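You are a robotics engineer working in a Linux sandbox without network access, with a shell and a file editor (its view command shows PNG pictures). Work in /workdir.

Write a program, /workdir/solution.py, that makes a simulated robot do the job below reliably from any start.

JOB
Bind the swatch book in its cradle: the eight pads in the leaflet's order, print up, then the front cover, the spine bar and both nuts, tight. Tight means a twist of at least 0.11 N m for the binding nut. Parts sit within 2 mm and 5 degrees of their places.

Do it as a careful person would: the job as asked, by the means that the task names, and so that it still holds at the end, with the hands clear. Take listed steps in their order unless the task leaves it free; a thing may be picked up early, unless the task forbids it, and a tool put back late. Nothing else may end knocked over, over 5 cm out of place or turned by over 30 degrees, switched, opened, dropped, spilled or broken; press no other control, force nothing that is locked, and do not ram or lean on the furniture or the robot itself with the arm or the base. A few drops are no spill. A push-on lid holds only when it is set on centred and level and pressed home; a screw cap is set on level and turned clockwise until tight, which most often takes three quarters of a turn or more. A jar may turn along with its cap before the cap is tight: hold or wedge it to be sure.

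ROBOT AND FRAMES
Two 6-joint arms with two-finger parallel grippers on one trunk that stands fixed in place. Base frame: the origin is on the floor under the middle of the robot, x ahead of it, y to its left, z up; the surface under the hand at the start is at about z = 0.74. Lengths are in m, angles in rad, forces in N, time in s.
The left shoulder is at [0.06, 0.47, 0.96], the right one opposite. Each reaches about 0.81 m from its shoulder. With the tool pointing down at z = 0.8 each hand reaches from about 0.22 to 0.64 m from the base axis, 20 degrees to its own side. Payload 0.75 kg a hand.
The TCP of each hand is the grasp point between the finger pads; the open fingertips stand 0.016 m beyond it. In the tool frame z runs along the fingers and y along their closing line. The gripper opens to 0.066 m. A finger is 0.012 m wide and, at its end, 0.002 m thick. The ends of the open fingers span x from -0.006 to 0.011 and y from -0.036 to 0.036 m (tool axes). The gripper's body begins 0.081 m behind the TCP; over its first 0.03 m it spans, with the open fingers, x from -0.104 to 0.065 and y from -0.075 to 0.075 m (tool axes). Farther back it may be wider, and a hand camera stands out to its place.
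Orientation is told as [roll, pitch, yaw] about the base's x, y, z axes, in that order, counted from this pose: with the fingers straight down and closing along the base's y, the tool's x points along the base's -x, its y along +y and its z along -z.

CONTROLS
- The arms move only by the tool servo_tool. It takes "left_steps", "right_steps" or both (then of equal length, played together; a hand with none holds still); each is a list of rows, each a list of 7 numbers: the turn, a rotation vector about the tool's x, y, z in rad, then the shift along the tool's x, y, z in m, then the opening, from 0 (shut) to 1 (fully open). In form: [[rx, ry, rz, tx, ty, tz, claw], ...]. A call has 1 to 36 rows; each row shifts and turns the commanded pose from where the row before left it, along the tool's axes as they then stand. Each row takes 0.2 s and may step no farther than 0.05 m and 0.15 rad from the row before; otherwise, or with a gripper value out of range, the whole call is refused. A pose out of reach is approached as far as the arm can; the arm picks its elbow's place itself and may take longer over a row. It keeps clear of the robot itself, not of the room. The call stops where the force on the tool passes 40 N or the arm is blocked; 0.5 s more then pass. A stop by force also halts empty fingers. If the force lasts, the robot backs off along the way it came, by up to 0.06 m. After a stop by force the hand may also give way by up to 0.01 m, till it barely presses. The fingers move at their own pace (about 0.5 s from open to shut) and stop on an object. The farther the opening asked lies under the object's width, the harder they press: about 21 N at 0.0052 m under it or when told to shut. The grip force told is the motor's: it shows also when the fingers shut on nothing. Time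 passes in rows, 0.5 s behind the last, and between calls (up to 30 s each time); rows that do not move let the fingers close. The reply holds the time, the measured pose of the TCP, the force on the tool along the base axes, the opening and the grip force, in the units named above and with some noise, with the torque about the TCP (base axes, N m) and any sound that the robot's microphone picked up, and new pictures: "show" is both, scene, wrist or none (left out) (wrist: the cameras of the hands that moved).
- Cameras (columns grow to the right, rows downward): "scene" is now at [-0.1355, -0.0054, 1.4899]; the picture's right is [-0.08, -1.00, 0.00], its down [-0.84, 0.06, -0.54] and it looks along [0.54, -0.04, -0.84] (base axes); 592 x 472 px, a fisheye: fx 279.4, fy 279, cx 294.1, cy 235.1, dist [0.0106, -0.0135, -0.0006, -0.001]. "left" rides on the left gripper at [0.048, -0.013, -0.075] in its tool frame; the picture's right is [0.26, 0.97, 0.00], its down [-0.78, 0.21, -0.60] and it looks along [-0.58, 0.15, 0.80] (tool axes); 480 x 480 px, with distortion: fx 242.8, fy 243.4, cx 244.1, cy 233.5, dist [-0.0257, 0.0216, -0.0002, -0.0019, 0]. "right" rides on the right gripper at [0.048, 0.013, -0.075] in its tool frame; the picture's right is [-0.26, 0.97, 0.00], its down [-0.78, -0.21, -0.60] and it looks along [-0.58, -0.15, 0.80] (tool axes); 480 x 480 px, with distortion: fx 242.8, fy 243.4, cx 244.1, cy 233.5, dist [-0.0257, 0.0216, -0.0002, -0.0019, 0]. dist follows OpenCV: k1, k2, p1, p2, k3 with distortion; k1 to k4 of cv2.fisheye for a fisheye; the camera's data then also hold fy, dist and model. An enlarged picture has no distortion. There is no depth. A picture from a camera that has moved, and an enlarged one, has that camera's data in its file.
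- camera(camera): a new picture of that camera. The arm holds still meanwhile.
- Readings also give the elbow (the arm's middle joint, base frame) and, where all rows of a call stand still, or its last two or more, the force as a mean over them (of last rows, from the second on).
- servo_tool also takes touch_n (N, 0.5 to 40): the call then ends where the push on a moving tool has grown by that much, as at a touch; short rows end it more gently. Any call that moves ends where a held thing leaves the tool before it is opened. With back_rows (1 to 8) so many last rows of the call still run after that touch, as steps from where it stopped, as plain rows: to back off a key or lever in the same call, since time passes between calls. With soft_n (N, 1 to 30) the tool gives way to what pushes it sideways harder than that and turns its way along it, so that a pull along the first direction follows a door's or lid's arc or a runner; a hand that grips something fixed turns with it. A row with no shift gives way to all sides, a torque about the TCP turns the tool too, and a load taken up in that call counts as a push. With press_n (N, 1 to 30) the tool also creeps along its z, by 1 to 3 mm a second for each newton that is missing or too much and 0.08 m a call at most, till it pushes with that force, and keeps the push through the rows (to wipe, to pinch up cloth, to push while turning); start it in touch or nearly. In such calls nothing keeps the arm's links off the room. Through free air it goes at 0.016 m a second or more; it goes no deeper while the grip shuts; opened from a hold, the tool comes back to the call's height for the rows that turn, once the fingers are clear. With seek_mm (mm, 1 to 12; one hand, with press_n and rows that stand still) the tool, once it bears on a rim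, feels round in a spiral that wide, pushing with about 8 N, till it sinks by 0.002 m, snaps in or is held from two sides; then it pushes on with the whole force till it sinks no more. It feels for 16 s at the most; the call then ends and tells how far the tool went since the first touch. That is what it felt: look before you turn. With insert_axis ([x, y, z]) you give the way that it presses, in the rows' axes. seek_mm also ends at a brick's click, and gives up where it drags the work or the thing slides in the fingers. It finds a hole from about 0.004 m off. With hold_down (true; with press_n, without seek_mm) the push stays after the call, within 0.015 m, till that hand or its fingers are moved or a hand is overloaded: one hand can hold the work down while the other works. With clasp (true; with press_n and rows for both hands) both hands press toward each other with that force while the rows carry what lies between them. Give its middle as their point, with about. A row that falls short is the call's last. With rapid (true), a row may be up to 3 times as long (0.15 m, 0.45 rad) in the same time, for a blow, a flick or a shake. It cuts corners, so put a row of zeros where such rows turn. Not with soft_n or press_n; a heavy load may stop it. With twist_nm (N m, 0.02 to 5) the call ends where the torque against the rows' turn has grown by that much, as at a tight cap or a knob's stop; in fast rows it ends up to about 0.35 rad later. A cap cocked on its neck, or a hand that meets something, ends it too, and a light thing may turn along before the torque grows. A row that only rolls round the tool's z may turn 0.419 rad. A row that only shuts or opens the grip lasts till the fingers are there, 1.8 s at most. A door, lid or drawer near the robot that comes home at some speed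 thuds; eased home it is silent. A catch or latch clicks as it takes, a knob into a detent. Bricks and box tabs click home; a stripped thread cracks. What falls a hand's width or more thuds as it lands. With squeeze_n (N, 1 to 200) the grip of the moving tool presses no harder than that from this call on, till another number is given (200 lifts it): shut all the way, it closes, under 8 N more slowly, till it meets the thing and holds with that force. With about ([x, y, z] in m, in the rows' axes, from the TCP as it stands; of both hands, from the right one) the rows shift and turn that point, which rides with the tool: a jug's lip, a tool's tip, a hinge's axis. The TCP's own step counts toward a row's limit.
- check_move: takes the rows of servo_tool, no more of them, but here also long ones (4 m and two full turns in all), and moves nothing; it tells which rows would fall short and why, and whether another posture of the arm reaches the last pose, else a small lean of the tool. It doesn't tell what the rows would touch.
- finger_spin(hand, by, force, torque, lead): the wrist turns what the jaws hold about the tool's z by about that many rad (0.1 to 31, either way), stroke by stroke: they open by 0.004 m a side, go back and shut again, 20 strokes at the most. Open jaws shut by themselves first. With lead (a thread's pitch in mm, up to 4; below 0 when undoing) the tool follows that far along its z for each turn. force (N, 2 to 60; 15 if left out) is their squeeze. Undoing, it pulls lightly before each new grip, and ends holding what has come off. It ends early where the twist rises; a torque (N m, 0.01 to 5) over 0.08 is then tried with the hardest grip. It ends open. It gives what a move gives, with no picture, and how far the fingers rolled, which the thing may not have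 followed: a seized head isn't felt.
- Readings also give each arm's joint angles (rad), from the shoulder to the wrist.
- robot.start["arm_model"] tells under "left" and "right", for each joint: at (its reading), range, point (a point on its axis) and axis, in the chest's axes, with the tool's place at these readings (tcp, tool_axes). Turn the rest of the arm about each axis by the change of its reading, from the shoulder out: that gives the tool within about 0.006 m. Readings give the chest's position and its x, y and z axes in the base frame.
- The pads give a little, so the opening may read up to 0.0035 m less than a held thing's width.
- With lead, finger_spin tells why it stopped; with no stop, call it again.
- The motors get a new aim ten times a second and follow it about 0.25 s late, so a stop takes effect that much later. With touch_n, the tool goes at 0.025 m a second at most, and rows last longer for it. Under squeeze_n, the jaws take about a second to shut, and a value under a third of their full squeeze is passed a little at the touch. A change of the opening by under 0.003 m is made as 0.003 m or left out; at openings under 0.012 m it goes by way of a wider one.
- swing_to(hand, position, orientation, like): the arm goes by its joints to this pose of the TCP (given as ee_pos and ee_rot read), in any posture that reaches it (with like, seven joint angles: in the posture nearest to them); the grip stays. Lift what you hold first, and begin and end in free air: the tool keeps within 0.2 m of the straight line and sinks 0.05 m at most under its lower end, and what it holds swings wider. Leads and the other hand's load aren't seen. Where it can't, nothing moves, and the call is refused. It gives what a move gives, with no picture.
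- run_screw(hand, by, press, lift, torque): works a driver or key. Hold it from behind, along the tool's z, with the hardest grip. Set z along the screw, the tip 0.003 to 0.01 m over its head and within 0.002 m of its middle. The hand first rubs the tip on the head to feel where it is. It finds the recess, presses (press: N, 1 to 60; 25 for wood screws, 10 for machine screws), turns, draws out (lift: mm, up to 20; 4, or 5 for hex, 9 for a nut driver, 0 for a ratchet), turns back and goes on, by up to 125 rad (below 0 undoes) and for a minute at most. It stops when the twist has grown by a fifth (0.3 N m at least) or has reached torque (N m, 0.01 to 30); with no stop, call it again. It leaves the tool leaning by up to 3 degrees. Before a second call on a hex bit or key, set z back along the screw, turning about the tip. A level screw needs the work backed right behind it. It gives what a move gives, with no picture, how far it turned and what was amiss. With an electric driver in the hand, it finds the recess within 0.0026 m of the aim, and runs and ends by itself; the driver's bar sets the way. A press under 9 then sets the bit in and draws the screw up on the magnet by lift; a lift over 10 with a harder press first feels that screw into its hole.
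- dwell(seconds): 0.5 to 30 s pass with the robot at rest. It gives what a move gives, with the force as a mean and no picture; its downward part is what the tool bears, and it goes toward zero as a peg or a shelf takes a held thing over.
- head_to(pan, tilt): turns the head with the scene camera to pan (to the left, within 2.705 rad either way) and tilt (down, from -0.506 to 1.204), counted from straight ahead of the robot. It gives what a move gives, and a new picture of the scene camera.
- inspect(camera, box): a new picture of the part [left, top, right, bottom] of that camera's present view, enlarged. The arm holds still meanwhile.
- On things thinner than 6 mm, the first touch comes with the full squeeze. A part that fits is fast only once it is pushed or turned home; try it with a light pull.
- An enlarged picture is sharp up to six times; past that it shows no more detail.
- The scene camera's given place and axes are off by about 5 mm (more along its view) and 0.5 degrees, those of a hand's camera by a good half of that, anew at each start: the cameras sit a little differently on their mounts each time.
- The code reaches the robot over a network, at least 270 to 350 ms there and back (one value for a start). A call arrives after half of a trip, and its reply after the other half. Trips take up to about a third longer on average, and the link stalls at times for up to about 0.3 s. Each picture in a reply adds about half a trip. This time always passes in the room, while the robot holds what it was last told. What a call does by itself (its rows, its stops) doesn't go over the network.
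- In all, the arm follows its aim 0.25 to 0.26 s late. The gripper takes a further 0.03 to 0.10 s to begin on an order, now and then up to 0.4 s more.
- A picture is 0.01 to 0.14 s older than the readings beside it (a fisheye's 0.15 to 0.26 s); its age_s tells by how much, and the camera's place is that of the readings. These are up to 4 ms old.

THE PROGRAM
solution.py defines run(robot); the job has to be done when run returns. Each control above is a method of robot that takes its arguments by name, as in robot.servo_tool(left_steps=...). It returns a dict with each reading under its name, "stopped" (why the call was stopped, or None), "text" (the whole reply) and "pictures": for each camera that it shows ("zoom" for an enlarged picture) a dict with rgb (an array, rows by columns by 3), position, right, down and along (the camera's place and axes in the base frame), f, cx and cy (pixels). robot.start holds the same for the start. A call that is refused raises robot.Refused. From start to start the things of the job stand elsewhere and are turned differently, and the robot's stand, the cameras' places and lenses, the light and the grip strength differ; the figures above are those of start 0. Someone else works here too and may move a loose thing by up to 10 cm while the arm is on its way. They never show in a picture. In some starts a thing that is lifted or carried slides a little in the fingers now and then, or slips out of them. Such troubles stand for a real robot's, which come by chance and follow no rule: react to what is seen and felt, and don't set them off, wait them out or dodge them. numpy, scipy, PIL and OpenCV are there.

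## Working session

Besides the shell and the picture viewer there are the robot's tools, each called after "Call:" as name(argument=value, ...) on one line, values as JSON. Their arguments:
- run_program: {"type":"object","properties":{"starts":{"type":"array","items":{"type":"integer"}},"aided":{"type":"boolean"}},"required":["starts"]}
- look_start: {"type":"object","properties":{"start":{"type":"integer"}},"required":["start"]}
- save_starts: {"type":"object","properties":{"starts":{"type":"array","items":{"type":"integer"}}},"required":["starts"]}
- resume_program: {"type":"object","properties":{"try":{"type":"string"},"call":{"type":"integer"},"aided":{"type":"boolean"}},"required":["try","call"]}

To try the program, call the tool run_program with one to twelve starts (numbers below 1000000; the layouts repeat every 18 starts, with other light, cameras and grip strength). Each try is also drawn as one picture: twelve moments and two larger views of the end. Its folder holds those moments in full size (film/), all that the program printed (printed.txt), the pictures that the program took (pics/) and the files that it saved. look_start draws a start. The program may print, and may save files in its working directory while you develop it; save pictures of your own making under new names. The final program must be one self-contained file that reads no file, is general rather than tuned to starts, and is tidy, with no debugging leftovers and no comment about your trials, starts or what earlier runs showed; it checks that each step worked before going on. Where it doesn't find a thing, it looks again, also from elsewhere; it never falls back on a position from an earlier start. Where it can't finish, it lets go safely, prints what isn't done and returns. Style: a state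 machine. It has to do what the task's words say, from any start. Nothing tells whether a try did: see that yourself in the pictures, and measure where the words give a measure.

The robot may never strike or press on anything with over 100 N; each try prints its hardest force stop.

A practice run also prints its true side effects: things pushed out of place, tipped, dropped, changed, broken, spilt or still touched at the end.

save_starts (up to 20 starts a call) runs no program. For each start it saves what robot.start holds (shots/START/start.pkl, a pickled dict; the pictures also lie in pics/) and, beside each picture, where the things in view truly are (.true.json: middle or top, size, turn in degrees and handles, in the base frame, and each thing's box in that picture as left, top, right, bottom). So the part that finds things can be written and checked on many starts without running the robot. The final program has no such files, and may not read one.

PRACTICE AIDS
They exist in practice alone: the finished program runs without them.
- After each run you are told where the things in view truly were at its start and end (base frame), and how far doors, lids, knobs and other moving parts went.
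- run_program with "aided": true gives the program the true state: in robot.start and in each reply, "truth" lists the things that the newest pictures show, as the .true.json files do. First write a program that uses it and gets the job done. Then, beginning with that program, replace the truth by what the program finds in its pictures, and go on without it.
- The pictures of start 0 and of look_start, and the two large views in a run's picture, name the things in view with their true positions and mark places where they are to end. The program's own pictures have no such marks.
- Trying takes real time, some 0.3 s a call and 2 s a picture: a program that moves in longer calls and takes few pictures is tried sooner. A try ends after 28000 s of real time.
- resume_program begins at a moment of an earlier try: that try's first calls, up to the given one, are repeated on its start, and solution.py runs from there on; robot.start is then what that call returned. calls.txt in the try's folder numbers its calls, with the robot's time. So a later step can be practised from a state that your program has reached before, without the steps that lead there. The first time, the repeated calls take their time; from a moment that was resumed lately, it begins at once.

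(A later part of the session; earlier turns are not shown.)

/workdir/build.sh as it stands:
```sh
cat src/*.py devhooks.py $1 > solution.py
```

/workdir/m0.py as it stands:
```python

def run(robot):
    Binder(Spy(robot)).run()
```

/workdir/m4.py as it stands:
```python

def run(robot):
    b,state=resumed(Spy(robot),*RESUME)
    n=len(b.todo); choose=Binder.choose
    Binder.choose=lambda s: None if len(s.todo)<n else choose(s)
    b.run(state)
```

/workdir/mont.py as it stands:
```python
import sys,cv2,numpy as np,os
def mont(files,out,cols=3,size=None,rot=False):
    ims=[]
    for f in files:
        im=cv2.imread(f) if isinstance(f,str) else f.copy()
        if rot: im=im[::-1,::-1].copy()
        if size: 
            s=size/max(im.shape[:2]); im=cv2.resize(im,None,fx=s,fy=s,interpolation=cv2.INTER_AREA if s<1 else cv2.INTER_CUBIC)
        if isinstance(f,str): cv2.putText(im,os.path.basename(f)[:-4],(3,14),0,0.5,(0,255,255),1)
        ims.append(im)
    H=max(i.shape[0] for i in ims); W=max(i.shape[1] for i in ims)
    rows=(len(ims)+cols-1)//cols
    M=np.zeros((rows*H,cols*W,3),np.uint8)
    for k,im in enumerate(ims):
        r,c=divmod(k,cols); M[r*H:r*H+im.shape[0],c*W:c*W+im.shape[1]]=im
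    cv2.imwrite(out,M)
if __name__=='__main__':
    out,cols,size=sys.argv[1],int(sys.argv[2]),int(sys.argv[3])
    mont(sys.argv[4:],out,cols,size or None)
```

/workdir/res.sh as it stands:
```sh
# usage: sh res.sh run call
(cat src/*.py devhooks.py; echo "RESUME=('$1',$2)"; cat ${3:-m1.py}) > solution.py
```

```bash
cd /workdir && sed -n 331,620p src/g_job.py; cat devhooks.py
```

```text
        cost, self.grasp, self.placing, self.picker = min(plans, key=lambda p: p[0])
        self.placer = self.seer = None
        if np.isinf(cost):
            raise Trouble(f"the {self.todo[0]} has fallen out of reach")
        note("stray plan", cost, self.picker.hand, (self.grasp @ TOE)[:3, 3] * 1e3, np.degrees(np.arcsin([self.grasp[0, 2], self.grasp[2, 1]])), self.placing[:3, 3] * 1e3)  #DEV
        return self.pick

    def relay_plate(self):
        self.put_down(self.placing)
        self.misses, self.troubles = [], self.troubles + 1
        return self.survey if self.troubles < self.TRIES else self.give_up

    def free_rail(self):
        """An emptied rail in the same row as the next pad, nearer to the robot; None if there is none."""
        way = -np.sign(self.origin[0, 1]) * self.origin[:3, 1]
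        rails = (shift(k * RAIL_PITCH * way - PAD.thickness * EZ) @ self.origin for k in (2, 3, 1))
        return next((R for R in rails if all(distance(R, M) > 0.05 for M in self.parts.values())
                     and any(distance(R, M) < 0.11 for M in self.rails)), None)

    def slide_rest(self, arm, rail, way):
        """Grips a rest by an emptied rail and slides it over the table."""
        self.use(arm)
        _, grasp = best_grasp(arm, RAIL, [rail, shift(way) @ rail], 0.004)
        if grasp is None:
            raise Trouble("the rest is out of reach")
        arm.claw = arm.claw_for(RAIL, 0.013)
        arm.travel(shift(0, 0, 0.025) @ rail @ grasp)
        arm.hover(shift(0, 0, 0.012) @ rail @ grasp @ TOE, TOE, (0.003, 0.004, 0.03, 0.02))
        reached = arm.sink(TOE, (rail @ grasp @ TOE)[2, 3])
        snap("rail", arm.look(), (RAIL, rail))  #DEV
        if reached:
            arm.fingers(0.0, 5, squeeze_n=14)
        note("rail", reached, arm.width)  #DEV
        if not reached or abs(arm.width - RAIL.width) > 0.005:
            raise Trouble("the rest's rail isn't in the fingers")
        start = arm.tool
        arm.glide(shift(way) @ start, 0.005, free=False)
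        moved = shift((arm.tool - start)[:3, 3] * [1, 1, 0])
        note("slid", way * 1e3, gap(start, arm.tool) * 1e3, moved[:3, 3] * 1e3, arm.force)  #DEV
        self.release(arm)
        self.rails = [moved @ M if abs((inverse(rail) @ M)[0, 3]) < 0.02 else M for M in self.rails]
        return moved @ rail

    def draw_rest(self):
        """Draws a rest nearer along its row, as far as it takes to reach the next pad."""
        arm = min(self.arms, key=lambda a: np.linalg.norm(self.origin[:3, 3] - a.chain.shoulder))
        rail = self.free_rail()
        ways = [length * unit((rail - self.origin)[:3, 3] * [1, 1, 0]) for length in np.arange(0.04, 0.13, 0.01)]
        way = next((w for w in ways if best_grasp(arm, PAD, [shift(w) @ self.origin], 0.011, 0.05)[0] < 3.5), ways[-1])
        self.drawn = arm, self.slide_rest(arm, rail, way), -way
        self.todo.insert(1, "rest")
        return self.survey

    def return_rest(self):
        self.slide_rest(*self.drawn)
        self.drawn = None
        self.done()
        return self.survey

    def hand_over(self):
        """Holds the plate out between the arms, and lets the other hand take it by its free end."""
        giver, taker, ground = self.arm, self.placer, Ground(RAIL_Z + PAD.thickness)
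        places = [flat(x, y, 0.805, yaw_of(self.parts["back"])) for x in (0.34, 0.38, 0.42) for y in (-0.05, 0.0, 0.05)]
        place = min(places, key=lambda M: strain(giver, M @ inverse(giver.held), ground) + strain(taker, M @ self.placing, ground)
                    + np.hypot(M[0, 3] - 0.4, M[1, 3]))
        giver.travel(place @ inverse(giver.held))
        self.see_held()
        self.take(taker, self.shape, giver.tool @ giver.held, self.placing)
        self.release(giver)
        self.use(taker)
        self.see_held(16)
        return self.thread

    def lower(self, goal):
        """Lowers the plate from a pose of its holes over the posts till the fingers are just over the stack; False if it doesn't get there."""
        arm, shape, floor = self.arm, self.shape, self.parts["back"][2, 3]
        entered = floor + POST_HEIGHT - 0.004
        sunk = arm.sink(arm.held @ shape.underside, entered, 0.005) or arm.dip(arm.held @ shape.underside, entered, 0.012) < entered + 0.001
        self.see_held(12)
        if not sunk or apply(arm.tool @ arm.held, shape.holes)[:, 2].max() - shape.thickness > entered + 0.0025:
            return False
        toes = apply(inverse(arm.held), [Fingers(arm.width).corners(Fingers.TOE, side) for side in (1, -1)])
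        low = floor + max(self.stacked, 0.004) + max(0.0, -shape.thickness - toes[:, 2].min()) + 0.001
        arm.sink(arm.held @ shape.underside, low, over=goal[:3, 3])
        note("released", ((arm.tool @ arm.held @ shape.underside)[2, 3] - floor - self.stacked) * 1e3, (low - floor - self.stacked) * 1e3)  #DEV
        return (arm.tool @ arm.held @ shape.underside)[2, 3] < max(low + 0.005, entered - 0.004)

    def thread(self):
        """Brings the plate's holes over the posts, lowers it onto the stack and lets go. Later tries aim a little farther, nearer or aside."""
        arm, shape = self.arm, self.shape
        ahead, tips = np.sign(arm.held[2, 0]), self.parts["back"][2, 3] + POST_HEIGHT
        for along, aside in ((0, 0), (0, 0), (1, 0), (0, 1), (0, -1), (-1, 0)):
            goal = self.seat(shape, POST_HEIGHT + 0.003) @ shape.underside @ flat(0.0014 * along * ahead, 0.0007 * aside, 0, 0.01 * aside * ahead)
            arm.travel(shift(0, 0, 0.011) @ goal @ inverse(arm.held @ shape.underside), 0.87)
            self.see_held(12)
            arm.hover(goal, arm.held @ shape.underside, (0.0006, 0.002, 0.02, 0.006))
            snap("hover", arm.look(), (shape, arm.tool @ arm.held), (Posts(0.05), self.parts["back"]))  #DEV
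            if self.lower(goal) or not arm.lift(arm.held @ shape.underside, tips + 0.008):
                self.release(arm, tips + 0.03 - arm.tool[2, 3])
                return self.check_plate
        raise Trouble(f"the {self.todo[0]} doesn't go on the posts")

    def check_plate(self):
        """Sees that the plate has gone down on the stack."""
        stacked = self.stacked + self.shape.thickness
        if not self.visit_book(self.arm, self.shape, stacked, self.placing):
            raise Trouble(f"the {self.todo[0]} doesn't lie on the book")
        self.stacked, self.top = stacked, self.shape
        self.done()
        return self.survey if self.todo[0] in NUTS else self.choose

    # -- nuts

    def post(self, height):
        return apply(self.parts["back"], [NUTS[self.todo[0]], POST_Y, height])

    def obstacles(self):
        """The ground with the loose nuts and the other post's."""
        return self.ground(self.nuts + [self.parts["back"] @ shift(-NUTS[self.todo[0]], POST_Y, POST_HEIGHT + 0.006)])

    def choose_nut(self):
        """Settles which arm takes a nut to the next post; where none reaches both, the nut goes by way of an emptied rail."""
        if not self.nuts:
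            return self.survey
        nut = min(self.nuts, key=lambda M: self.missed(M) // 2)
        self.nuts = [M for M in self.nuts if M is not nut]
        ground, plans = self.obstacles(), []
        rail = min(self.rails, key=lambda M: np.hypot(M[0, 3] - 0.35, M[1, 3])) @ shift(0, 0, NUT.thickness)
        depth = 0.01 if nut[2, 3] < RAIL_Z else 0.0075
        for arm in self.arms:
            for lean in np.radians([25, 33, 38, 42, 45]):
                cost, origin = best_azimuth(arm, nut[:3, 3], lean, ground)
                cost += ((lean - 0.58) / 0.2) ** 2
                for placer, point, extra in ((arm, self.post(POST_HEIGHT + 0.009), 0), (None, rail[:3, 3], 12)):
                    if np.isfinite(cost) and (placer or distance(nut, rail) > 0.02):
                        more, goal = best_azimuth(arm, point, lean, ground)
                        plans.append((cost + more + extra, arm, origin, nut_grasp(lean, depth), placer, goal))
        cost, self.picker, self.origin, self.grasp, self.placer, self.placing = min(plans, key=lambda p: p[0], default=[np.inf] * 6)
        if np.isinf(cost):
            self.misses += [nut, nut]
            raise Trouble("the nut is out of reach")
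        note("nut plan", cost, self.picker.hand, bool(self.placer), np.degrees([np.arccos(-self.grasp[2, 2]), yaw_of(self.origin), yaw_of(self.placing)]))  #DEV
        return self.pick

    def relay_nut(self):
        self.put_down(self.placing)
        self.nuts.insert(0, self.placing)
        return self.choose_nut

    def see_post(self):
        return self.see_book(self.arm, self.top, self.stacked, [NUTS[self.todo[0]]])

    def feel_tip(self):
        """Sets the nut on the cover beside its post; gives the height at which it would rest on the post's tip."""
        arm = self.arm

        def over_cover(height):
            spot = [0.7 * NUTS[self.todo[0]], -0.011, self.stacked - BAR.thickness + height]
            return flat(*apply(self.parts["back"], spot), yaw_of(self.placing))

        arm.travel(over_cover(0.025) @ inverse(arm.held @ NUT.underside), 0.87)
        self.see_held(10)
        self.see_post()
        arm.hover(over_cover(0.01), arm.held @ NUT.underside, (0.002, 0.003, 0.02, 0.05))
        error = arm.dip(arm.held @ NUT.underside, over_cover(-0.009)[2, 3]) - over_cover(0.0)[2, 3]
        note("touch", error * 1e3); snap("touch", arm.look(), (NUT, arm.tool @ arm.held))  #DEV
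        arm.rise(0.025)
        if abs(error) > 0.0075:
            raise Trouble("the book isn't as high as it should be")
        return self.post(POST_HEIGHT + error)[2]

    def set_nut(self):
        """Presses the nut over the post's tip, down to the thread, and lets go.

        A picture tells the way to the tip better than its distance, so the tip is taken where that way meets the felt height."""
        arm, tip = self.arm, self.feel_tip()
        for back, along, aside in ((0.03, 0, 0), (0.034, 0, 0), (0.026, 1, 0), (0.03, -1, 0), (0.034, 0, 1), (0.03, 0, -1)):
            goal = flat(*self.post(0.0)[:2], tip, yaw_of(self.placing))
            arm.travel(goal @ shift(-back, 0, 0.014) @ inverse(arm.held @ NUT.underside), 0.85)
            self.see_held(10)
            if not self.see_post():
                continue
            point, eye = arm.held @ NUT.underside, (arm.tool @ arm.mount)[:3, 3]
            way = self.post(POST_HEIGHT) - eye
            goal[:2, 3] = (eye + way * (tip + arm.GIVE - eye[2]) / way[2])[:2]
            arm.glide(goal @ shift(0, 0, 0.014) @ inverse(point))
            arm.hover(shift(-0.008 * arm.dip_line(point)[0]) @ goal @ shift(0.0012 * along, 0.0012 * aside, 0.001), point, (0.0005, 0.0015, 0.02, 0.05))
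            depth = tip - arm.dip(point, tip - 0.007)
            if depth < -0.0015 or 0.001 < depth < 0.0025:
                note("TRIAL at first", depth * 1e3)  #DEV
                depth = tip - arm.dip(point, tip - 0.007, 0.012)
            note("TRIAL", arm.hand, depth * 1e3, gap(goal, arm.tool @ point)[:3] * 1e3, (self.post(POST_HEIGHT)[2] - tip) * 1e3); snap("sunk", arm.look(), (NUT, arm.tool @ arm.held))  #DEV
            if depth > 0.0018 or not arm.lift(point, tip + 0.012, tip - 0.0018):
                self.release(arm, 0.03)
                self.on_post = True
                return self.screw
        raise Trouble("the nut doesn't go on the post")

    def centre(self, winder, end, top):
        """Sees the nut from one end of the stroke and moves that end onto it."""
        M = self.see(self.arm, NUT, flat(*winder.spots[end, :2], top, 0), [0.002, 0.002, 0.0002, 0.01, 0.01, 1e-5], 12, "nut")
        if M is not None:
            winder.spots[end, :2] = M[:2, 3]
        return M is not None

    def screw(self):
        """Turns the nut down, stroke by stroke, until it twists back hard."""
        if SKIP[0]: self.todo[:] = self.todo[:2 if self.todo[0] == "first nut" else 1]; return self.done()  #DEV
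        point, ground = self.post(self.stacked + 0.0025), self.obstacles()
        cost, lean, azimuths, arm = min(((*best_stroke(arm, point, ground), arm) for arm in self.arms), key=lambda p: p[0] + 2 * (p[3] is not self.arm))
        if np.isinf(cost):
            raise Trouble("the post is out of reach")
        note("stroke plan", arm.hand, cost, np.degrees([lean, *azimuths]))  #DEV
        self.use(arm)
        arm.claw = Winder.OPEN
        arm.travel(Winder(arm, point, lean, azimuths).pose(0, 0.025 * EZ), 0.87)
        self.see_book(arm, self.top, self.stacked, [])
        winder = Winder(arm, self.post(self.stacked + 0.0025), lean, azimuths)
        top, seen = self.post(self.stacked + NUT.thickness + max(0.0, 0.0047 - PITCH * self.turns))[2], []
        for lift in (0.018, 0.009, 0.004, 0.001, 0.0, 0.0, 0.0):
            for end in (1, 0):
                winder.practise(end, lift)
                if lift > 0.005:
                    seen.append(self.centre(winder, end, top))
            if lift > 0.005 and not any(seen):
                self.on_post = False
                raise Trouble("the nut isn't on its post")
        limit = self.turns + 10
        while not winder.tight:
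            if self.turns > limit:
                raise Trouble("the nut doesn't get tight")
            for _ in range(4):
                if winder.practise(0, gain=0.4):
                    break
                winder.practise(1)
            winder.stroke(loose=self.turns < 3)
            self.turns += np.ptp(azimuths) / (2 * np.pi)
            truth_note(self, winder)  #DEV
        arm.fingers(Winder.OPEN)
        arm.rise(0.03)
        return self.done()

    # -- ending

    def recover(self):
        """Puts back what a hand still holds, frees both hands and looks again."""
        self.seer = None
        for arm in sorted(self.arms, key=lambda a: a is self.arm):
            if arm.held is not None:
                arm.fingers(arm.claw)
            if arm is self.arm and arm.held is not None and arm.width > 0.008:
                arm.rise(max(0.01, BACK_Z + POST_HEIGHT + 0.035 - arm.tool[2, 3]))
                places = [self.origin] + [M @ shift(0, 0, self.shape.thickness) for M in self.rails if self.shape is not NUT]
                self.put_down(min(places, key=lambda M: strain(arm, M @ inverse(arm.held), Ground(TABLE_Z)) + 3 * (M is not self.origin)))
            elif not arm.parked:
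                self.release(arm, 0.02)
        return self.survey

    def finish(self):
        self.use(None)
        print("The book is bound.")

    def give_up(self):
        for step in (self.recover, lambda: self.use(None)):
            try:
                step()
            except Exception as trouble:
                print("While letting go:", trouble)
        print("Not done:", ", ".join(self.todo))

    def run(self, state=None):
        state = state or self.survey
        while state:
            checkpoint(self, state)  #DEV
            try:
                state = state()
            except Exception as trouble:
                print(f"In {state.__name__}: {trouble}")
                if not isinstance(trouble, Trouble): import traceback; note(traceback.format_exc())  #DEV
                note("TROUBLE", trouble); trouble_picture(self)  #DEV
                self.troubles += 1
                state = self.recover if self.troubles < self.TRIES else self.give_up


import pickle, os, time as _time
np.set_printoptions(precision=2, suppress=True, linewidth=200)
_log = [None, 0, 0, 0, _time.time()]
def note(*a):
    if _log[0] is None: _log[0] = open('log.txt', 'w')
    print('%4d' % _log[1], *[('%.4g' % x if isinstance(x, (float, np.floating)) else x) for x in a], file=_log[0], flush=True)
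def keep(tag, rgb):
    os.makedirs('dev', exist_ok=True); _log[2] += 1
    cv2.imwrite('dev/%04d_%03d_%s.jpg' % (_log[1], _log[2] % 1000, tag), np.clip(rgb, 0, 255).astype(np.uint8)[..., ::-1], [cv2.IMWRITE_JPEG_QUALITY, 93])
def snap(tag, view, *items):
    im = cv2.resize(view.rgb, None, fx=2, fy=2, interpolation=cv2.INTER_CUBIC)
    for shape, W in items:
        M = inverse(view.pose) @ W; P, _, _, k = shape.edges(inverse(M)[:3, 3]); X = apply(M, P)
        for p, kk, z in zip(view.pixels(X), k, X[:, 2]):
            if z > 0.02 and np.abs(p).max() < 2000: cv2.circle(im, tuple(int(v) for v in np.round(((p + .5) * 2 - .5) * 8)), 7, [(0, 255, 0), (0, 128, 255), (255, 0, 0), (255, 0, 255), (0, 255, 255)][kk], -1, cv2.LINE_AA, 3)
    keep(tag, im)
class Spy:
    def __init__(s, robot): s.__dict__['r'] = robot
    def __getattr__(s, n):
        a = getattr(s.r, n)
        if n in ('start', 'Refused'): return a
        def f(**k):
            _log[1] += 1
            r = a(**k); s.__dict__['last'] = r; _log[3] = r.get('time', _log[3])
            if r.get('stopped'): note('STOPPED', n, r['stopped'])
            if 'truth' in r: s.__dict__['truth'] = r['truth']
            for line in r.get('text', '').splitlines():
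                if 'sound' in line.lower() or 'hear' in line.lower(): note('SOUND', line)
            return r
        return f
import io
class _P(pickle.Pickler):
    def persistent_id(s, o):
        if isinstance(o, Spy): return 'robot'
        if isinstance(o, type) and o.__module__ == Arm.__module__: return 'g:' + o.__name__
        for n in ('PAD', 'COVER', 'BAR', 'BACK', 'NUT'):
            if o is globals()[n]: return 'g:' + n
def _plain(o):
    if isinstance(o, Spy): return ('#robot',)
    for n in ('PAD', 'COVER', 'BAR', 'BACK', 'NUT'):
        if o is globals()[n]: return ('#global', n)
    if isinstance(o, tuple): return ('#tuple', [_plain(v) for v in o])
    if isinstance(o, dict): return {k: _plain(v) for k, v in o.items()}
    if isinstance(o, list): return [_plain(v) for v in o]
    if type(o).__name__ in ('Arm', 'Chain', 'Head', 'View', 'Plan'): return ('#obj', type(o).__name__, id(o), {k: _plain(v) for k, v in vars(o).items() if k not in ('image', 'views') or type(o).__name__ == 'Plan'})
    if callable(o): return ('#state', o.__name__)
    return o
def _back(o, robot, memo, binder):
    if isinstance(o, dict): return {k: _back(v, robot, memo, binder) for k, v in o.items()}
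    if isinstance(o, list): return [_back(v, robot, memo, binder) for v in o]
    if isinstance(o, tuple) and o and isinstance(o[0], str):
        if o[0] == '#robot': return robot
        if o[0] == '#tuple': return tuple(_back(o[1], robot, memo, binder))
        if o[0] == '#global': return globals()[o[1]]
        if o[0] == '#state': return getattr(binder, o[1])
        if o[0] == '#obj':
            if o[2] not in memo:
                c = globals()[o[1]]; memo[o[2]] = c.__new__(c); memo[o[2]].__dict__.update(_back(o[3], robot, memo, binder))
            return memo[o[2]]
    return o
def checkpoint(b, state):
    if state.__name__ != 'choose': note('==', state.__name__, b.todo[:1], 't=%.0f' % _log[3], 'real=%.0f' % (_time.time() - _log[4]))
    os.makedirs('dev', exist_ok=True); d = _plain(vars(b))
    if state.__name__ != 'calibrate': d['head'][3]['plan'] = None
    if state.__name__ == 'choose' and b.todo: return
    if isinstance(d['head'][3].get('whole'), tuple): d['head'][3]['whole'][3]['rgb'] = np.zeros(b.head.whole.rgb.shape, bool)[..., :1]
    import gzip; pickle.dump((d, state.__name__), gzip.open('dev/%04d.ckpt' % _log[1], 'wb'))
def resumed(robot, run, call):
    import gzip; d, state = pickle.load(gzip.open('/workdir/runs/%s/dev/%04d.ckpt' % (run, call))); _log[1] = call
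    b = Binder.__new__(Binder); b.__dict__.update(_back(d, robot, {}, b)); return b, getattr(b, state)

def truth_note(b, winder):
    if 'truth' in b.robot.start and len(winder.free_twists) % 8 == 0:
        snap('turn', b.arm.look())
        note('   truth', [(x['name'][:5], x['centre'], x['yaw'], x.get('tilt')) for x in b.robot.truth if ('nut' in x['name'] or 'bar' in x['name'] or 'back' in x['name']) and x['centre'][2] > .78])
def trouble_picture(b):
    if b.head.whole is not None:
        keep('trouble', b.head.zoom([0.48, 0, 0.76], 130).rgb)
SKIP = [False]
def truth_all(b):
    if 'truth' not in b.robot.start: return
    seen = b.robot.__dict__.setdefault('first', {})
    for x in b.robot.__dict__.get('truth', []):
        key = (x['name'], tuple(np.round(x['centre'], 2)))
        if key not in seen:
            seen[key] = 1; note('   truth', x['name'], x['centre'], x.get('yaw'), x.get('tilt'))
_tp = trouble_picture
def trouble_picture(b):
    _tp(b); truth_all(b)
SHORT = [False]
def shorten(b):
    for n in [t for t in b.todo if t in PAD_COLOURS]:
        b.todo.remove(n); b.rails.append(b.parts.pop(n) @ shift(0, 0, 0.0)); b.rails[-1][3, 3] = 1
        if abs(b.rails[-1][1, 3]) < 0.22 and b.rails[-1][0, 3] < 0.45: b.rails.pop()
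def record(arm):
    with open('rec.txt', 'a') as f: print(arm.hand[0] == 'l' and 1 or 0, *arm.q, *arm.aim, *(arm.chain.jacobian(arm.q).T @ np.r_[arm.force, arm.moment]), file=f)
def trial_offset(b):
    r = np.random.default_rng(int(abs(b.robot.start['left_joint angles'][0] * 1e3 + b.parts['back'][0, 3] * 1e6)) + len(b.todo))
    return r.choice([0.0009, 0.0012, 0.0015]) * rot(r.uniform(0, 6.28) * EZ)[:, 0]
def shorten(b):
    for n in [t for t in b.todo if t in PAD_COLOURS + ['bar']]:
        b.todo.remove(n); M = b.parts.pop(n)
        if n != 'bar' and (abs(M[1, 3]) > 0.22 or M[0, 3] > 0.45): b.rails.append(M)
DBG = None
ROLLM = [0.02]
```

```bash
cd /workdir && grep -v -E "hover|sink|  grasp" runs/045_start81/log.txt | cut -c1-220 | head -60; echo; grep -n "==" runs/044_start88/log.txt | sed -n 1,30p | cut -c1-120; sh res.sh 044_start88 181 m4.py
```

```text
 190 == survey ['orange'] t=0 real=272
 194 stray orange 2 0.9589 (array([367.5 , 182.54, 758.55]), array([-23.55,   0.63,   0.13]), np.float64(-88.1485842267535))
 194 survey [] {'orange': [0.368, 0.183, 0.759], 'red': [0.586, -0.219, 0.762], 'pink': [0.513, 0.196, 0.763], 'white': [0.42, -0.196, 0.762], 'cover': [0.326, 0.013, 0.761], 'bar': [0.408, -0.008, 0.761], 'back': [0.528
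 194 == <lambda> ['orange'] t=450 real=282
 194 == choose_plate ['orange'] t=450 real=282
 194 == choose_stray ['orange'] t=450 real=282
 194 stray plan 1.888 left [-30.     0.47  -7.  ] [30. -6.] [428.65 193.71 763.15]
 194 == pick ['orange'] t=450 real=283
 196 above left [  0.39  -1.91   2.66  -3.38 -10.34  -9.03] 1  [225.18 128.57  47.52]
 198 down left [-0.51  0.39 -1.36  0.32 -0.56  1.58] 1  None
 205 at grasp [ 2.85  0.56 -0.69 11.17  0.57  2.61]
 206 width 0.0512
 209 held left [ 0.29  2.3   0.02 26.37 -7.52 -2.31] 0.9679  None
 209 == relay_plate ['orange'] t=481 real=305
 219 == survey ['orange'] t=505 real=322
 223 survey [] {'orange': [0.428, 0.192, 0.763], 'red': [0.586, -0.219, 0.762], 'pink': [0.513, 0.196, 0.763], 'white': [0.42, -0.196, 0.762], 'cover': [0.326, 0.013, 0.761], 'bar': [0.408, -0.008, 0.761], 'back': [0.528
 223 == <lambda> ['orange'] t=509 real=331
 223 == choose_plate ['orange'] t=509 real=331
 225 book left [-0.   -0.54  0.54 -0.03  0.53 -0.45 -0.01 -0.08  0.15  4.17  2.05 -4.8 ] [0.9912280701754386] [1.0, 0.975]
 225 == pick ['orange'] t=522 real=337
 227 above left [-0.5   0.53  0.69  2.32 -1.93  0.55] 1  [254.56 165.44  81.01]
 231 down left [-0.3   0.36 -1.19  3.53  0.33  4.19] 1  None
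 233 at grasp [ 0.48  0.11 -0.21 -7.5   8.98 -0.93]
 234 width 0.0512
 236 held left [ 0.25  0.49  0.32 -3.93 -9.46 -9.02] 1  None
 236 == thread ['orange'] t=547 real=352
 238 held left [-0.01 -0.03  0.17  5.5  -1.46  0.  ] 0.9779  None
 245 held left [ -0.06   0.03   0.31  -6.79 -11.99  -0.19] 0.9776  None
 250 released 2.417 2.299
 252 == check_plate ['orange'] t=578 real=379
 254 book left [ 0.74  1.04 -0.4  -0.24  0.05 -2.13  0.46 -0.67 -0.34  1.85  4.01 -0.14] [0.9824561403508771] [1.0, 0.9411764705882353]
 254 == <lambda> ['red'] t=580 real=381

1:   0 == survey ['pads'] t=0 real=0
3:   7 == calibrate ['purple'] t=13 real=93
19:  47 == choose_plate ['purple'] t=128 real=192
27:  49 == pick ['purple'] t=140 real=199
38:  61 == hand_over ['purple'] t=166 real=217
48:  74 == thread ['purple'] t=197 real=244
63:  91 == check_plate ['purple'] t=224 real=267
65:  93 == choose_plate ['blue'] t=226 real=269
70:  93 == pick ['blue'] t=226 real=269
80: 103 == thread ['blue'] t=245 real=283
104: 130 == check_plate ['blue'] t=307 real=342
106: 132 == choose_plate ['green'] t=309 real=344
111: 132 == pick ['green'] t=309 real=344
121: 142 == thread ['green'] t=330 real=359
140: 164 == check_plate ['green'] t=365 real=395
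142: 166 == choose_plate ['yellow'] t=367 real=397
147: 166 == pick ['yellow'] t=367 real=397
157: 176 == thread ['yellow'] t=388 real=413
160: 178 == recover ['yellow'] t=391 real=416
161: 181 == survey ['yellow'] t=397 real=419
166: 195 == recover ['yellow'] t=427 real=460
167: 195 == survey ['yellow'] t=427 real=460
172: 208 == recover ['yellow'] t=452 real=495
173: 208 == survey ['yellow'] t=452 real=495
178: 221 == recover ['yellow'] t=477 real=533
179: 221 == survey ['yellow'] t=477 real=533
184: 234 == recover ['yellow'] t=501 real=567
185: 234 == survey ['yellow'] t=501 real=567
190: 247 == give_up ['yellow'] t=526 real=608
```

Call:
resume_program(try="044_start88", call=181)

```text
start 88: the program ran to its end; ended at 521 s after 61 calls; force stops 0; side effects: none; picture: runs/046_start88/film.png
truly, at the start (base frame, m): purple swatch pad middle [0.553, -0.133, 0.76], turned -93.0 degrees; blue swatch pad middle [0.448, 0.33, 0.76], turned -85.0 degrees; green swatch pad middle [0.616, 0.345, 0.76], turned -85.0 degrees; yellow swatch pad middle [0.386, -0.125, 0.76], turned -93.0 degrees; orange swatch pad middle [0.364, 0.322, 0.76], turned -85.0 degrees; red swatch pad middle [0.637, -0.137, 0.76], turned -93.0 degrees; pink swatch pad middle [0.532, 0.337, 0.76], turned -85.0 degrees; white swatch pad middle [0.47, -0.129, 0.76], turned -93.0 degrees; front cover middle [0.397, 0.055, 0.759], turned -57.0 degrees; spine bar middle [0.468, 0.101, 0.759], turned -57.0 degrees; binding nut middle [0.446, -0.282, 0.746], turned -138.0 degrees; binding nut middle [0.644, -0.261, 0.746], turned 53.0 degrees; pad rest middle [0.512, -0.131, 0.749], turned -93.0 degrees; cover rest middle [0.43, 0.077, 0.749], turned -57.0 degrees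; back cover middle [0.568, 0.09, 0.791], turned -90.0 degrees; pad rest middle [0.49, 0.334, 0.749], turned -85.0 degrees
truly, at the end (base frame, m): yellow swatch pad middle [0.567, 0.091, 0.782], turned -90.0 degrees; orange swatch pad middle [0.364, 0.322, 0.76], turned -85.0 degrees; red swatch pad middle [0.638, -0.137, 0.76], turned -93.0 degrees; pink swatch pad middle [0.532, 0.337, 0.76], turned -85.0 degrees; white swatch pad middle [0.47, -0.129, 0.76], turned -93.0 degrees; front cover middle [0.397, 0.055, 0.759], turned -57.0 degrees; spine bar middle [0.468, 0.101, 0.759], turned -57.0 degrees; binding nut middle [0.446, -0.282, 0.746], turned -138.0 degrees; binding nut middle [0.644, -0.261, 0.746], turned 53.0 degrees; back cover middle [0.567, 0.09, 0.791], turned -90.0 degrees; cover rest middle [0.43, 0.077, 0.749], turned -57.0 degrees; leaflet middle [0.786, 0.117, 0.873], turned -89.0 degrees; pad rest middle [0.49, 0.334, 0.749], turned -85.0 degrees; pad rest middle [0.512, -0.131, 0.749], turned -93.0 degrees
```

```bash
cd /workdir && grep -v -E "hover|sink|  grasp" runs/046_start88/log.txt | cut -c1-200 | head -24; ls runs/046_start88/dev | head -30; grep -n "==" runs/044_start85/log.txt | grep -A8 "343" | cut -c1-120; sh res.sh 044_start85 343 m4.py
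```

```text
 181 == survey ['yellow'] t=0 real=255
 185 stray yellow 2 0.9645 (array([341.73, -86.58, 755.31]), array([20.36,  0.22, -0.04]), np.float64(-92.37299815636212))
 185 survey [] {'yellow': [0.342, -0.087, 0.755], 'orange': [0.356, 0.329, 0.764], 'red': [0.631, -0.13, 0.763], 'pink': [0.523, 0.345, 0.763], 'white': [0.464, -0.123, 0.763], 'cover': [0.389, 0.061,
 185 == <lambda> ['yellow'] t=403 real=265
 185 == choose_plate ['yellow'] t=403 real=265
 185 == choose_stray ['yellow'] t=403 real=265
 185 stray plan 0.8843 right [30.  0. -7.] [-38.   0.] [ 379.7  -119.26  763.09]
 185 == pick ['yellow'] t=403 real=266
 187 above right [ 1.4  -0.53 -0.47 25.6   0.64 -0.25] 1  [254.62 219.1   70.54]
 189 down right [-0.27  0.28 -1.09  0.09 -1.19 -2.3 ] 1  None
 193 at grasp [ 5.96  2.9  -2.64  0.34 19.    5.51]
 194 width 0.0512
 197 held right [-0.25  1.95 -0.06 14.23  5.54 -0.47] 1  None
 197 == relay_plate ['yellow'] t=431 real=282
 209 == survey ['yellow'] t=456 real=300
 213 survey [] {'yellow': [0.381, -0.117, 0.763], 'orange': [0.356, 0.329, 0.764], 'red': [0.631, -0.13, 0.763], 'pink': [0.523, 0.345, 0.763], 'white': [0.464, -0.123, 0.763], 'cover': [0.389, 0.061,
 213 == <lambda> ['yellow'] t=461 real=309
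 213 == choose_plate ['yellow'] t=461 real=309
 215 book left [-0.33 -0.21 -0.34 -0.37 -1.5   0.8   0.37 -0.79 -0.51  0.9  -0.5   4.84] [0.9649122807017544] [1.0, 0.8695652173913043]
 215 == pick ['yellow'] t=472 real=315
 217 above left [-1.05  0.97  1.89 -0.69 -3.12 -2.56] 1  [206.44 173.25  45.7 ]
 219 down left [ 0.15 -0.02 -0.25  0.1  -1.73  1.58] 1  None
 221 at grasp [-3.31 -0.07 -0.19  4.63 -9.65 -4.4 ]
 222 width 0.0515
0181.ckpt
0185.ckpt
0185_001_stray.jpg
0185_002_plan.jpg
0187_003_above.jpg
0189_004_down.jpg
0195_005_gripped.jpg
0197.ckpt
0197_006_held.jpg
0209.ckpt
0213.ckpt
0213_007_plan.jpg
0215.ckpt
0215_008_book.jpg
0217_009_above.jpg
0219_010_down.jpg
0224.ckpt
0224_011_held.jpg
0226_012_held.jpg
0230_013_hover.jpg
0233_014_held.jpg
0240.ckpt
0242.ckpt
0242_015_book.jpg
303: 343 == survey ['white'] t=770 real=764
308: 357 == recover ['white'] t=801 real=802
309: 357 == survey ['white'] t=801 real=802
314: 370 == recover ['white'] t=826 real=836
315: 370 == survey ['white'] t=826 real=836
320: 383 == recover ['white'] t=852 real=869
321: 383 == survey ['white'] t=852 real=869
326: 396 == recover ['white'] t=878 real=903
327: 396 == survey ['white'] t=878 real=903
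```

Call:
resume_program(try="044_start85", call=343)

```text
start 85: the program ran to its end; ended at 903 s after 58 calls; force stops 0; side effects: none; picture: runs/047_start85/film.png
truly, at the start (base frame, m): purple swatch pad middle [0.474, -0.238, 0.76], turned -79.0 degrees; blue swatch pad middle [0.409, 0.245, 0.76], turned -86.0 degrees; green swatch pad middle [0.577, 0.256, 0.76], turned -86.0 degrees; yellow swatch pad middle [0.309, -0.271, 0.76], turned -79.0 degrees; orange swatch pad middle [0.325, 0.24, 0.76], turned -86.0 degrees; red swatch pad middle [0.556, -0.222, 0.76], turned -79.0 degrees; pink swatch pad middle [0.493, 0.251, 0.76], turned -86.0 degrees; white swatch pad middle [0.392, -0.254, 0.76], turned -79.0 degrees; front cover middle [0.324, -0.002, 0.759], turned -107.0 degrees; spine bar middle [0.406, -0.026, 0.759], turned -107.0 degrees; binding nut middle [0.359, -0.393, 0.746], turned 82.0 degrees; binding nut middle [0.57, -0.382, 0.746], turned -2.0 degrees; cover rest middle [0.362, -0.013, 0.749], turned -107.0 degrees; pad rest middle [0.451, 0.248, 0.749], turned -86.0 degrees; back cover middle [0.518, -0.01, 0.791], turned -90.0 degrees; pad rest middle [0.433, -0.246, 0.749], turned -79.0 degrees
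truly, at the end (base frame, m): pink swatch pad middle [0.518, -0.01, 0.797], turned -90.0 degrees; white swatch pad middle [0.517, -0.008, 0.802], turned -90.0 degrees; front cover middle [0.324, -0.002, 0.759], turned -107.0 degrees; spine bar middle [0.406, -0.026, 0.759], turned -107.0 degrees; binding nut middle [0.359, -0.393, 0.746], turned 82.0 degrees; binding nut middle [0.57, -0.382, 0.746], turned -2.0 degrees; back cover middle [0.517, -0.009, 0.79], turned -90.0 degrees; cover rest middle [0.362, -0.013, 0.749], turned -107.0 degrees; leaflet middle [0.729, 0.055, 0.873], turned -92.0 degrees; pad rest middle [0.451, 0.248, 0.749], turned -86.0 degrees; pad rest middle [0.433, -0.246, 0.749], turned -79.0 degrees
```

```bash
cd /workdir && grep -v -E "hover|sink|  grasp" runs/047_start85/log.txt | cut -c1-200 | head -24; python3 mont.py tmp/m.jpg 3 480 runs/047_start85/dev/*_stray.jpg runs/047_start85/dev/*above.jpg runs/047_start85/dev/*gripped.jpg runs/047_start85/dev/*held.jpg | tail -1; sh build.sh m0.py
```

```text
 343 == survey ['white'] t=0 real=555
 347 stray white 2 0.8514 (array([526.38,  -6.05, 819.14]), array([27.82,  0.34, -0.08]), np.float64(-89.38481201819742))
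 347 survey [] {'white': [0.526, -0.006, 0.819], 'cover': [0.338, 0.003, 0.76], 'bar': [0.419, -0.021, 0.761], 'back': [0.531, -0.007, 0.768]} []
 347 == <lambda> ['white'] t=775 real=569
 347 == choose_plate ['white'] t=775 real=569
 347 == choose_stray ['white'] t=775 real=569
 347 stray plan 1.74 left [-30.    -0.47  -7.  ] [30.  6.] [423.55 250.59 763.02]
 347 == pick ['white'] t=775 real=572
 349 above left [ -0.9    1.08  -4.69 -40.07  -6.24   0.55] 0.9531  [190.83 185.67 179.32]
 351 down left [-0.29 -0.03 -0.5  -8.46  2.53 -0.59] 0.9907  None
 353 at grasp [-0.52  0.   -0.41  5.23  3.5   0.38]
 354 width 0.0513
 357 held left [  1.03  -0.09  -0.57 -26.24  55.72   9.35] 0.9891  None
 357 == relay_plate ['white'] t=805 real=605
 368 == survey ['white'] t=829 real=628
 372 survey [] {'white': [0.423, 0.248, 0.765], 'cover': [0.338, 0.003, 0.76], 'bar': [0.419, -0.021, 0.761], 'back': [0.531, -0.007, 0.768]} []
 372 == <lambda> ['white'] t=832 real=643
 372 == choose_plate ['white'] t=832 real=643
 374 book left [-2.88  1.08 -1.72  1.28 -1.68  1.53  0.22  0.74 -0.82  4.17 -3.9   2.  ] [1.0] [1.0, 1.0]
 374 == pick ['white'] t=846 real=649
 376 above left [-1.58  1.11 -0.42  6.95 -1.41  0.73] 1  [191.14 186.64 180.42]
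 379 down left [-0.1   0.21 -0.61 -0.11  1.12  1.64] 1  None
 381 at grasp [ 0.57  0.08  0.23 -2.01  5.07 -1.65]
 382 width 0.0513
```

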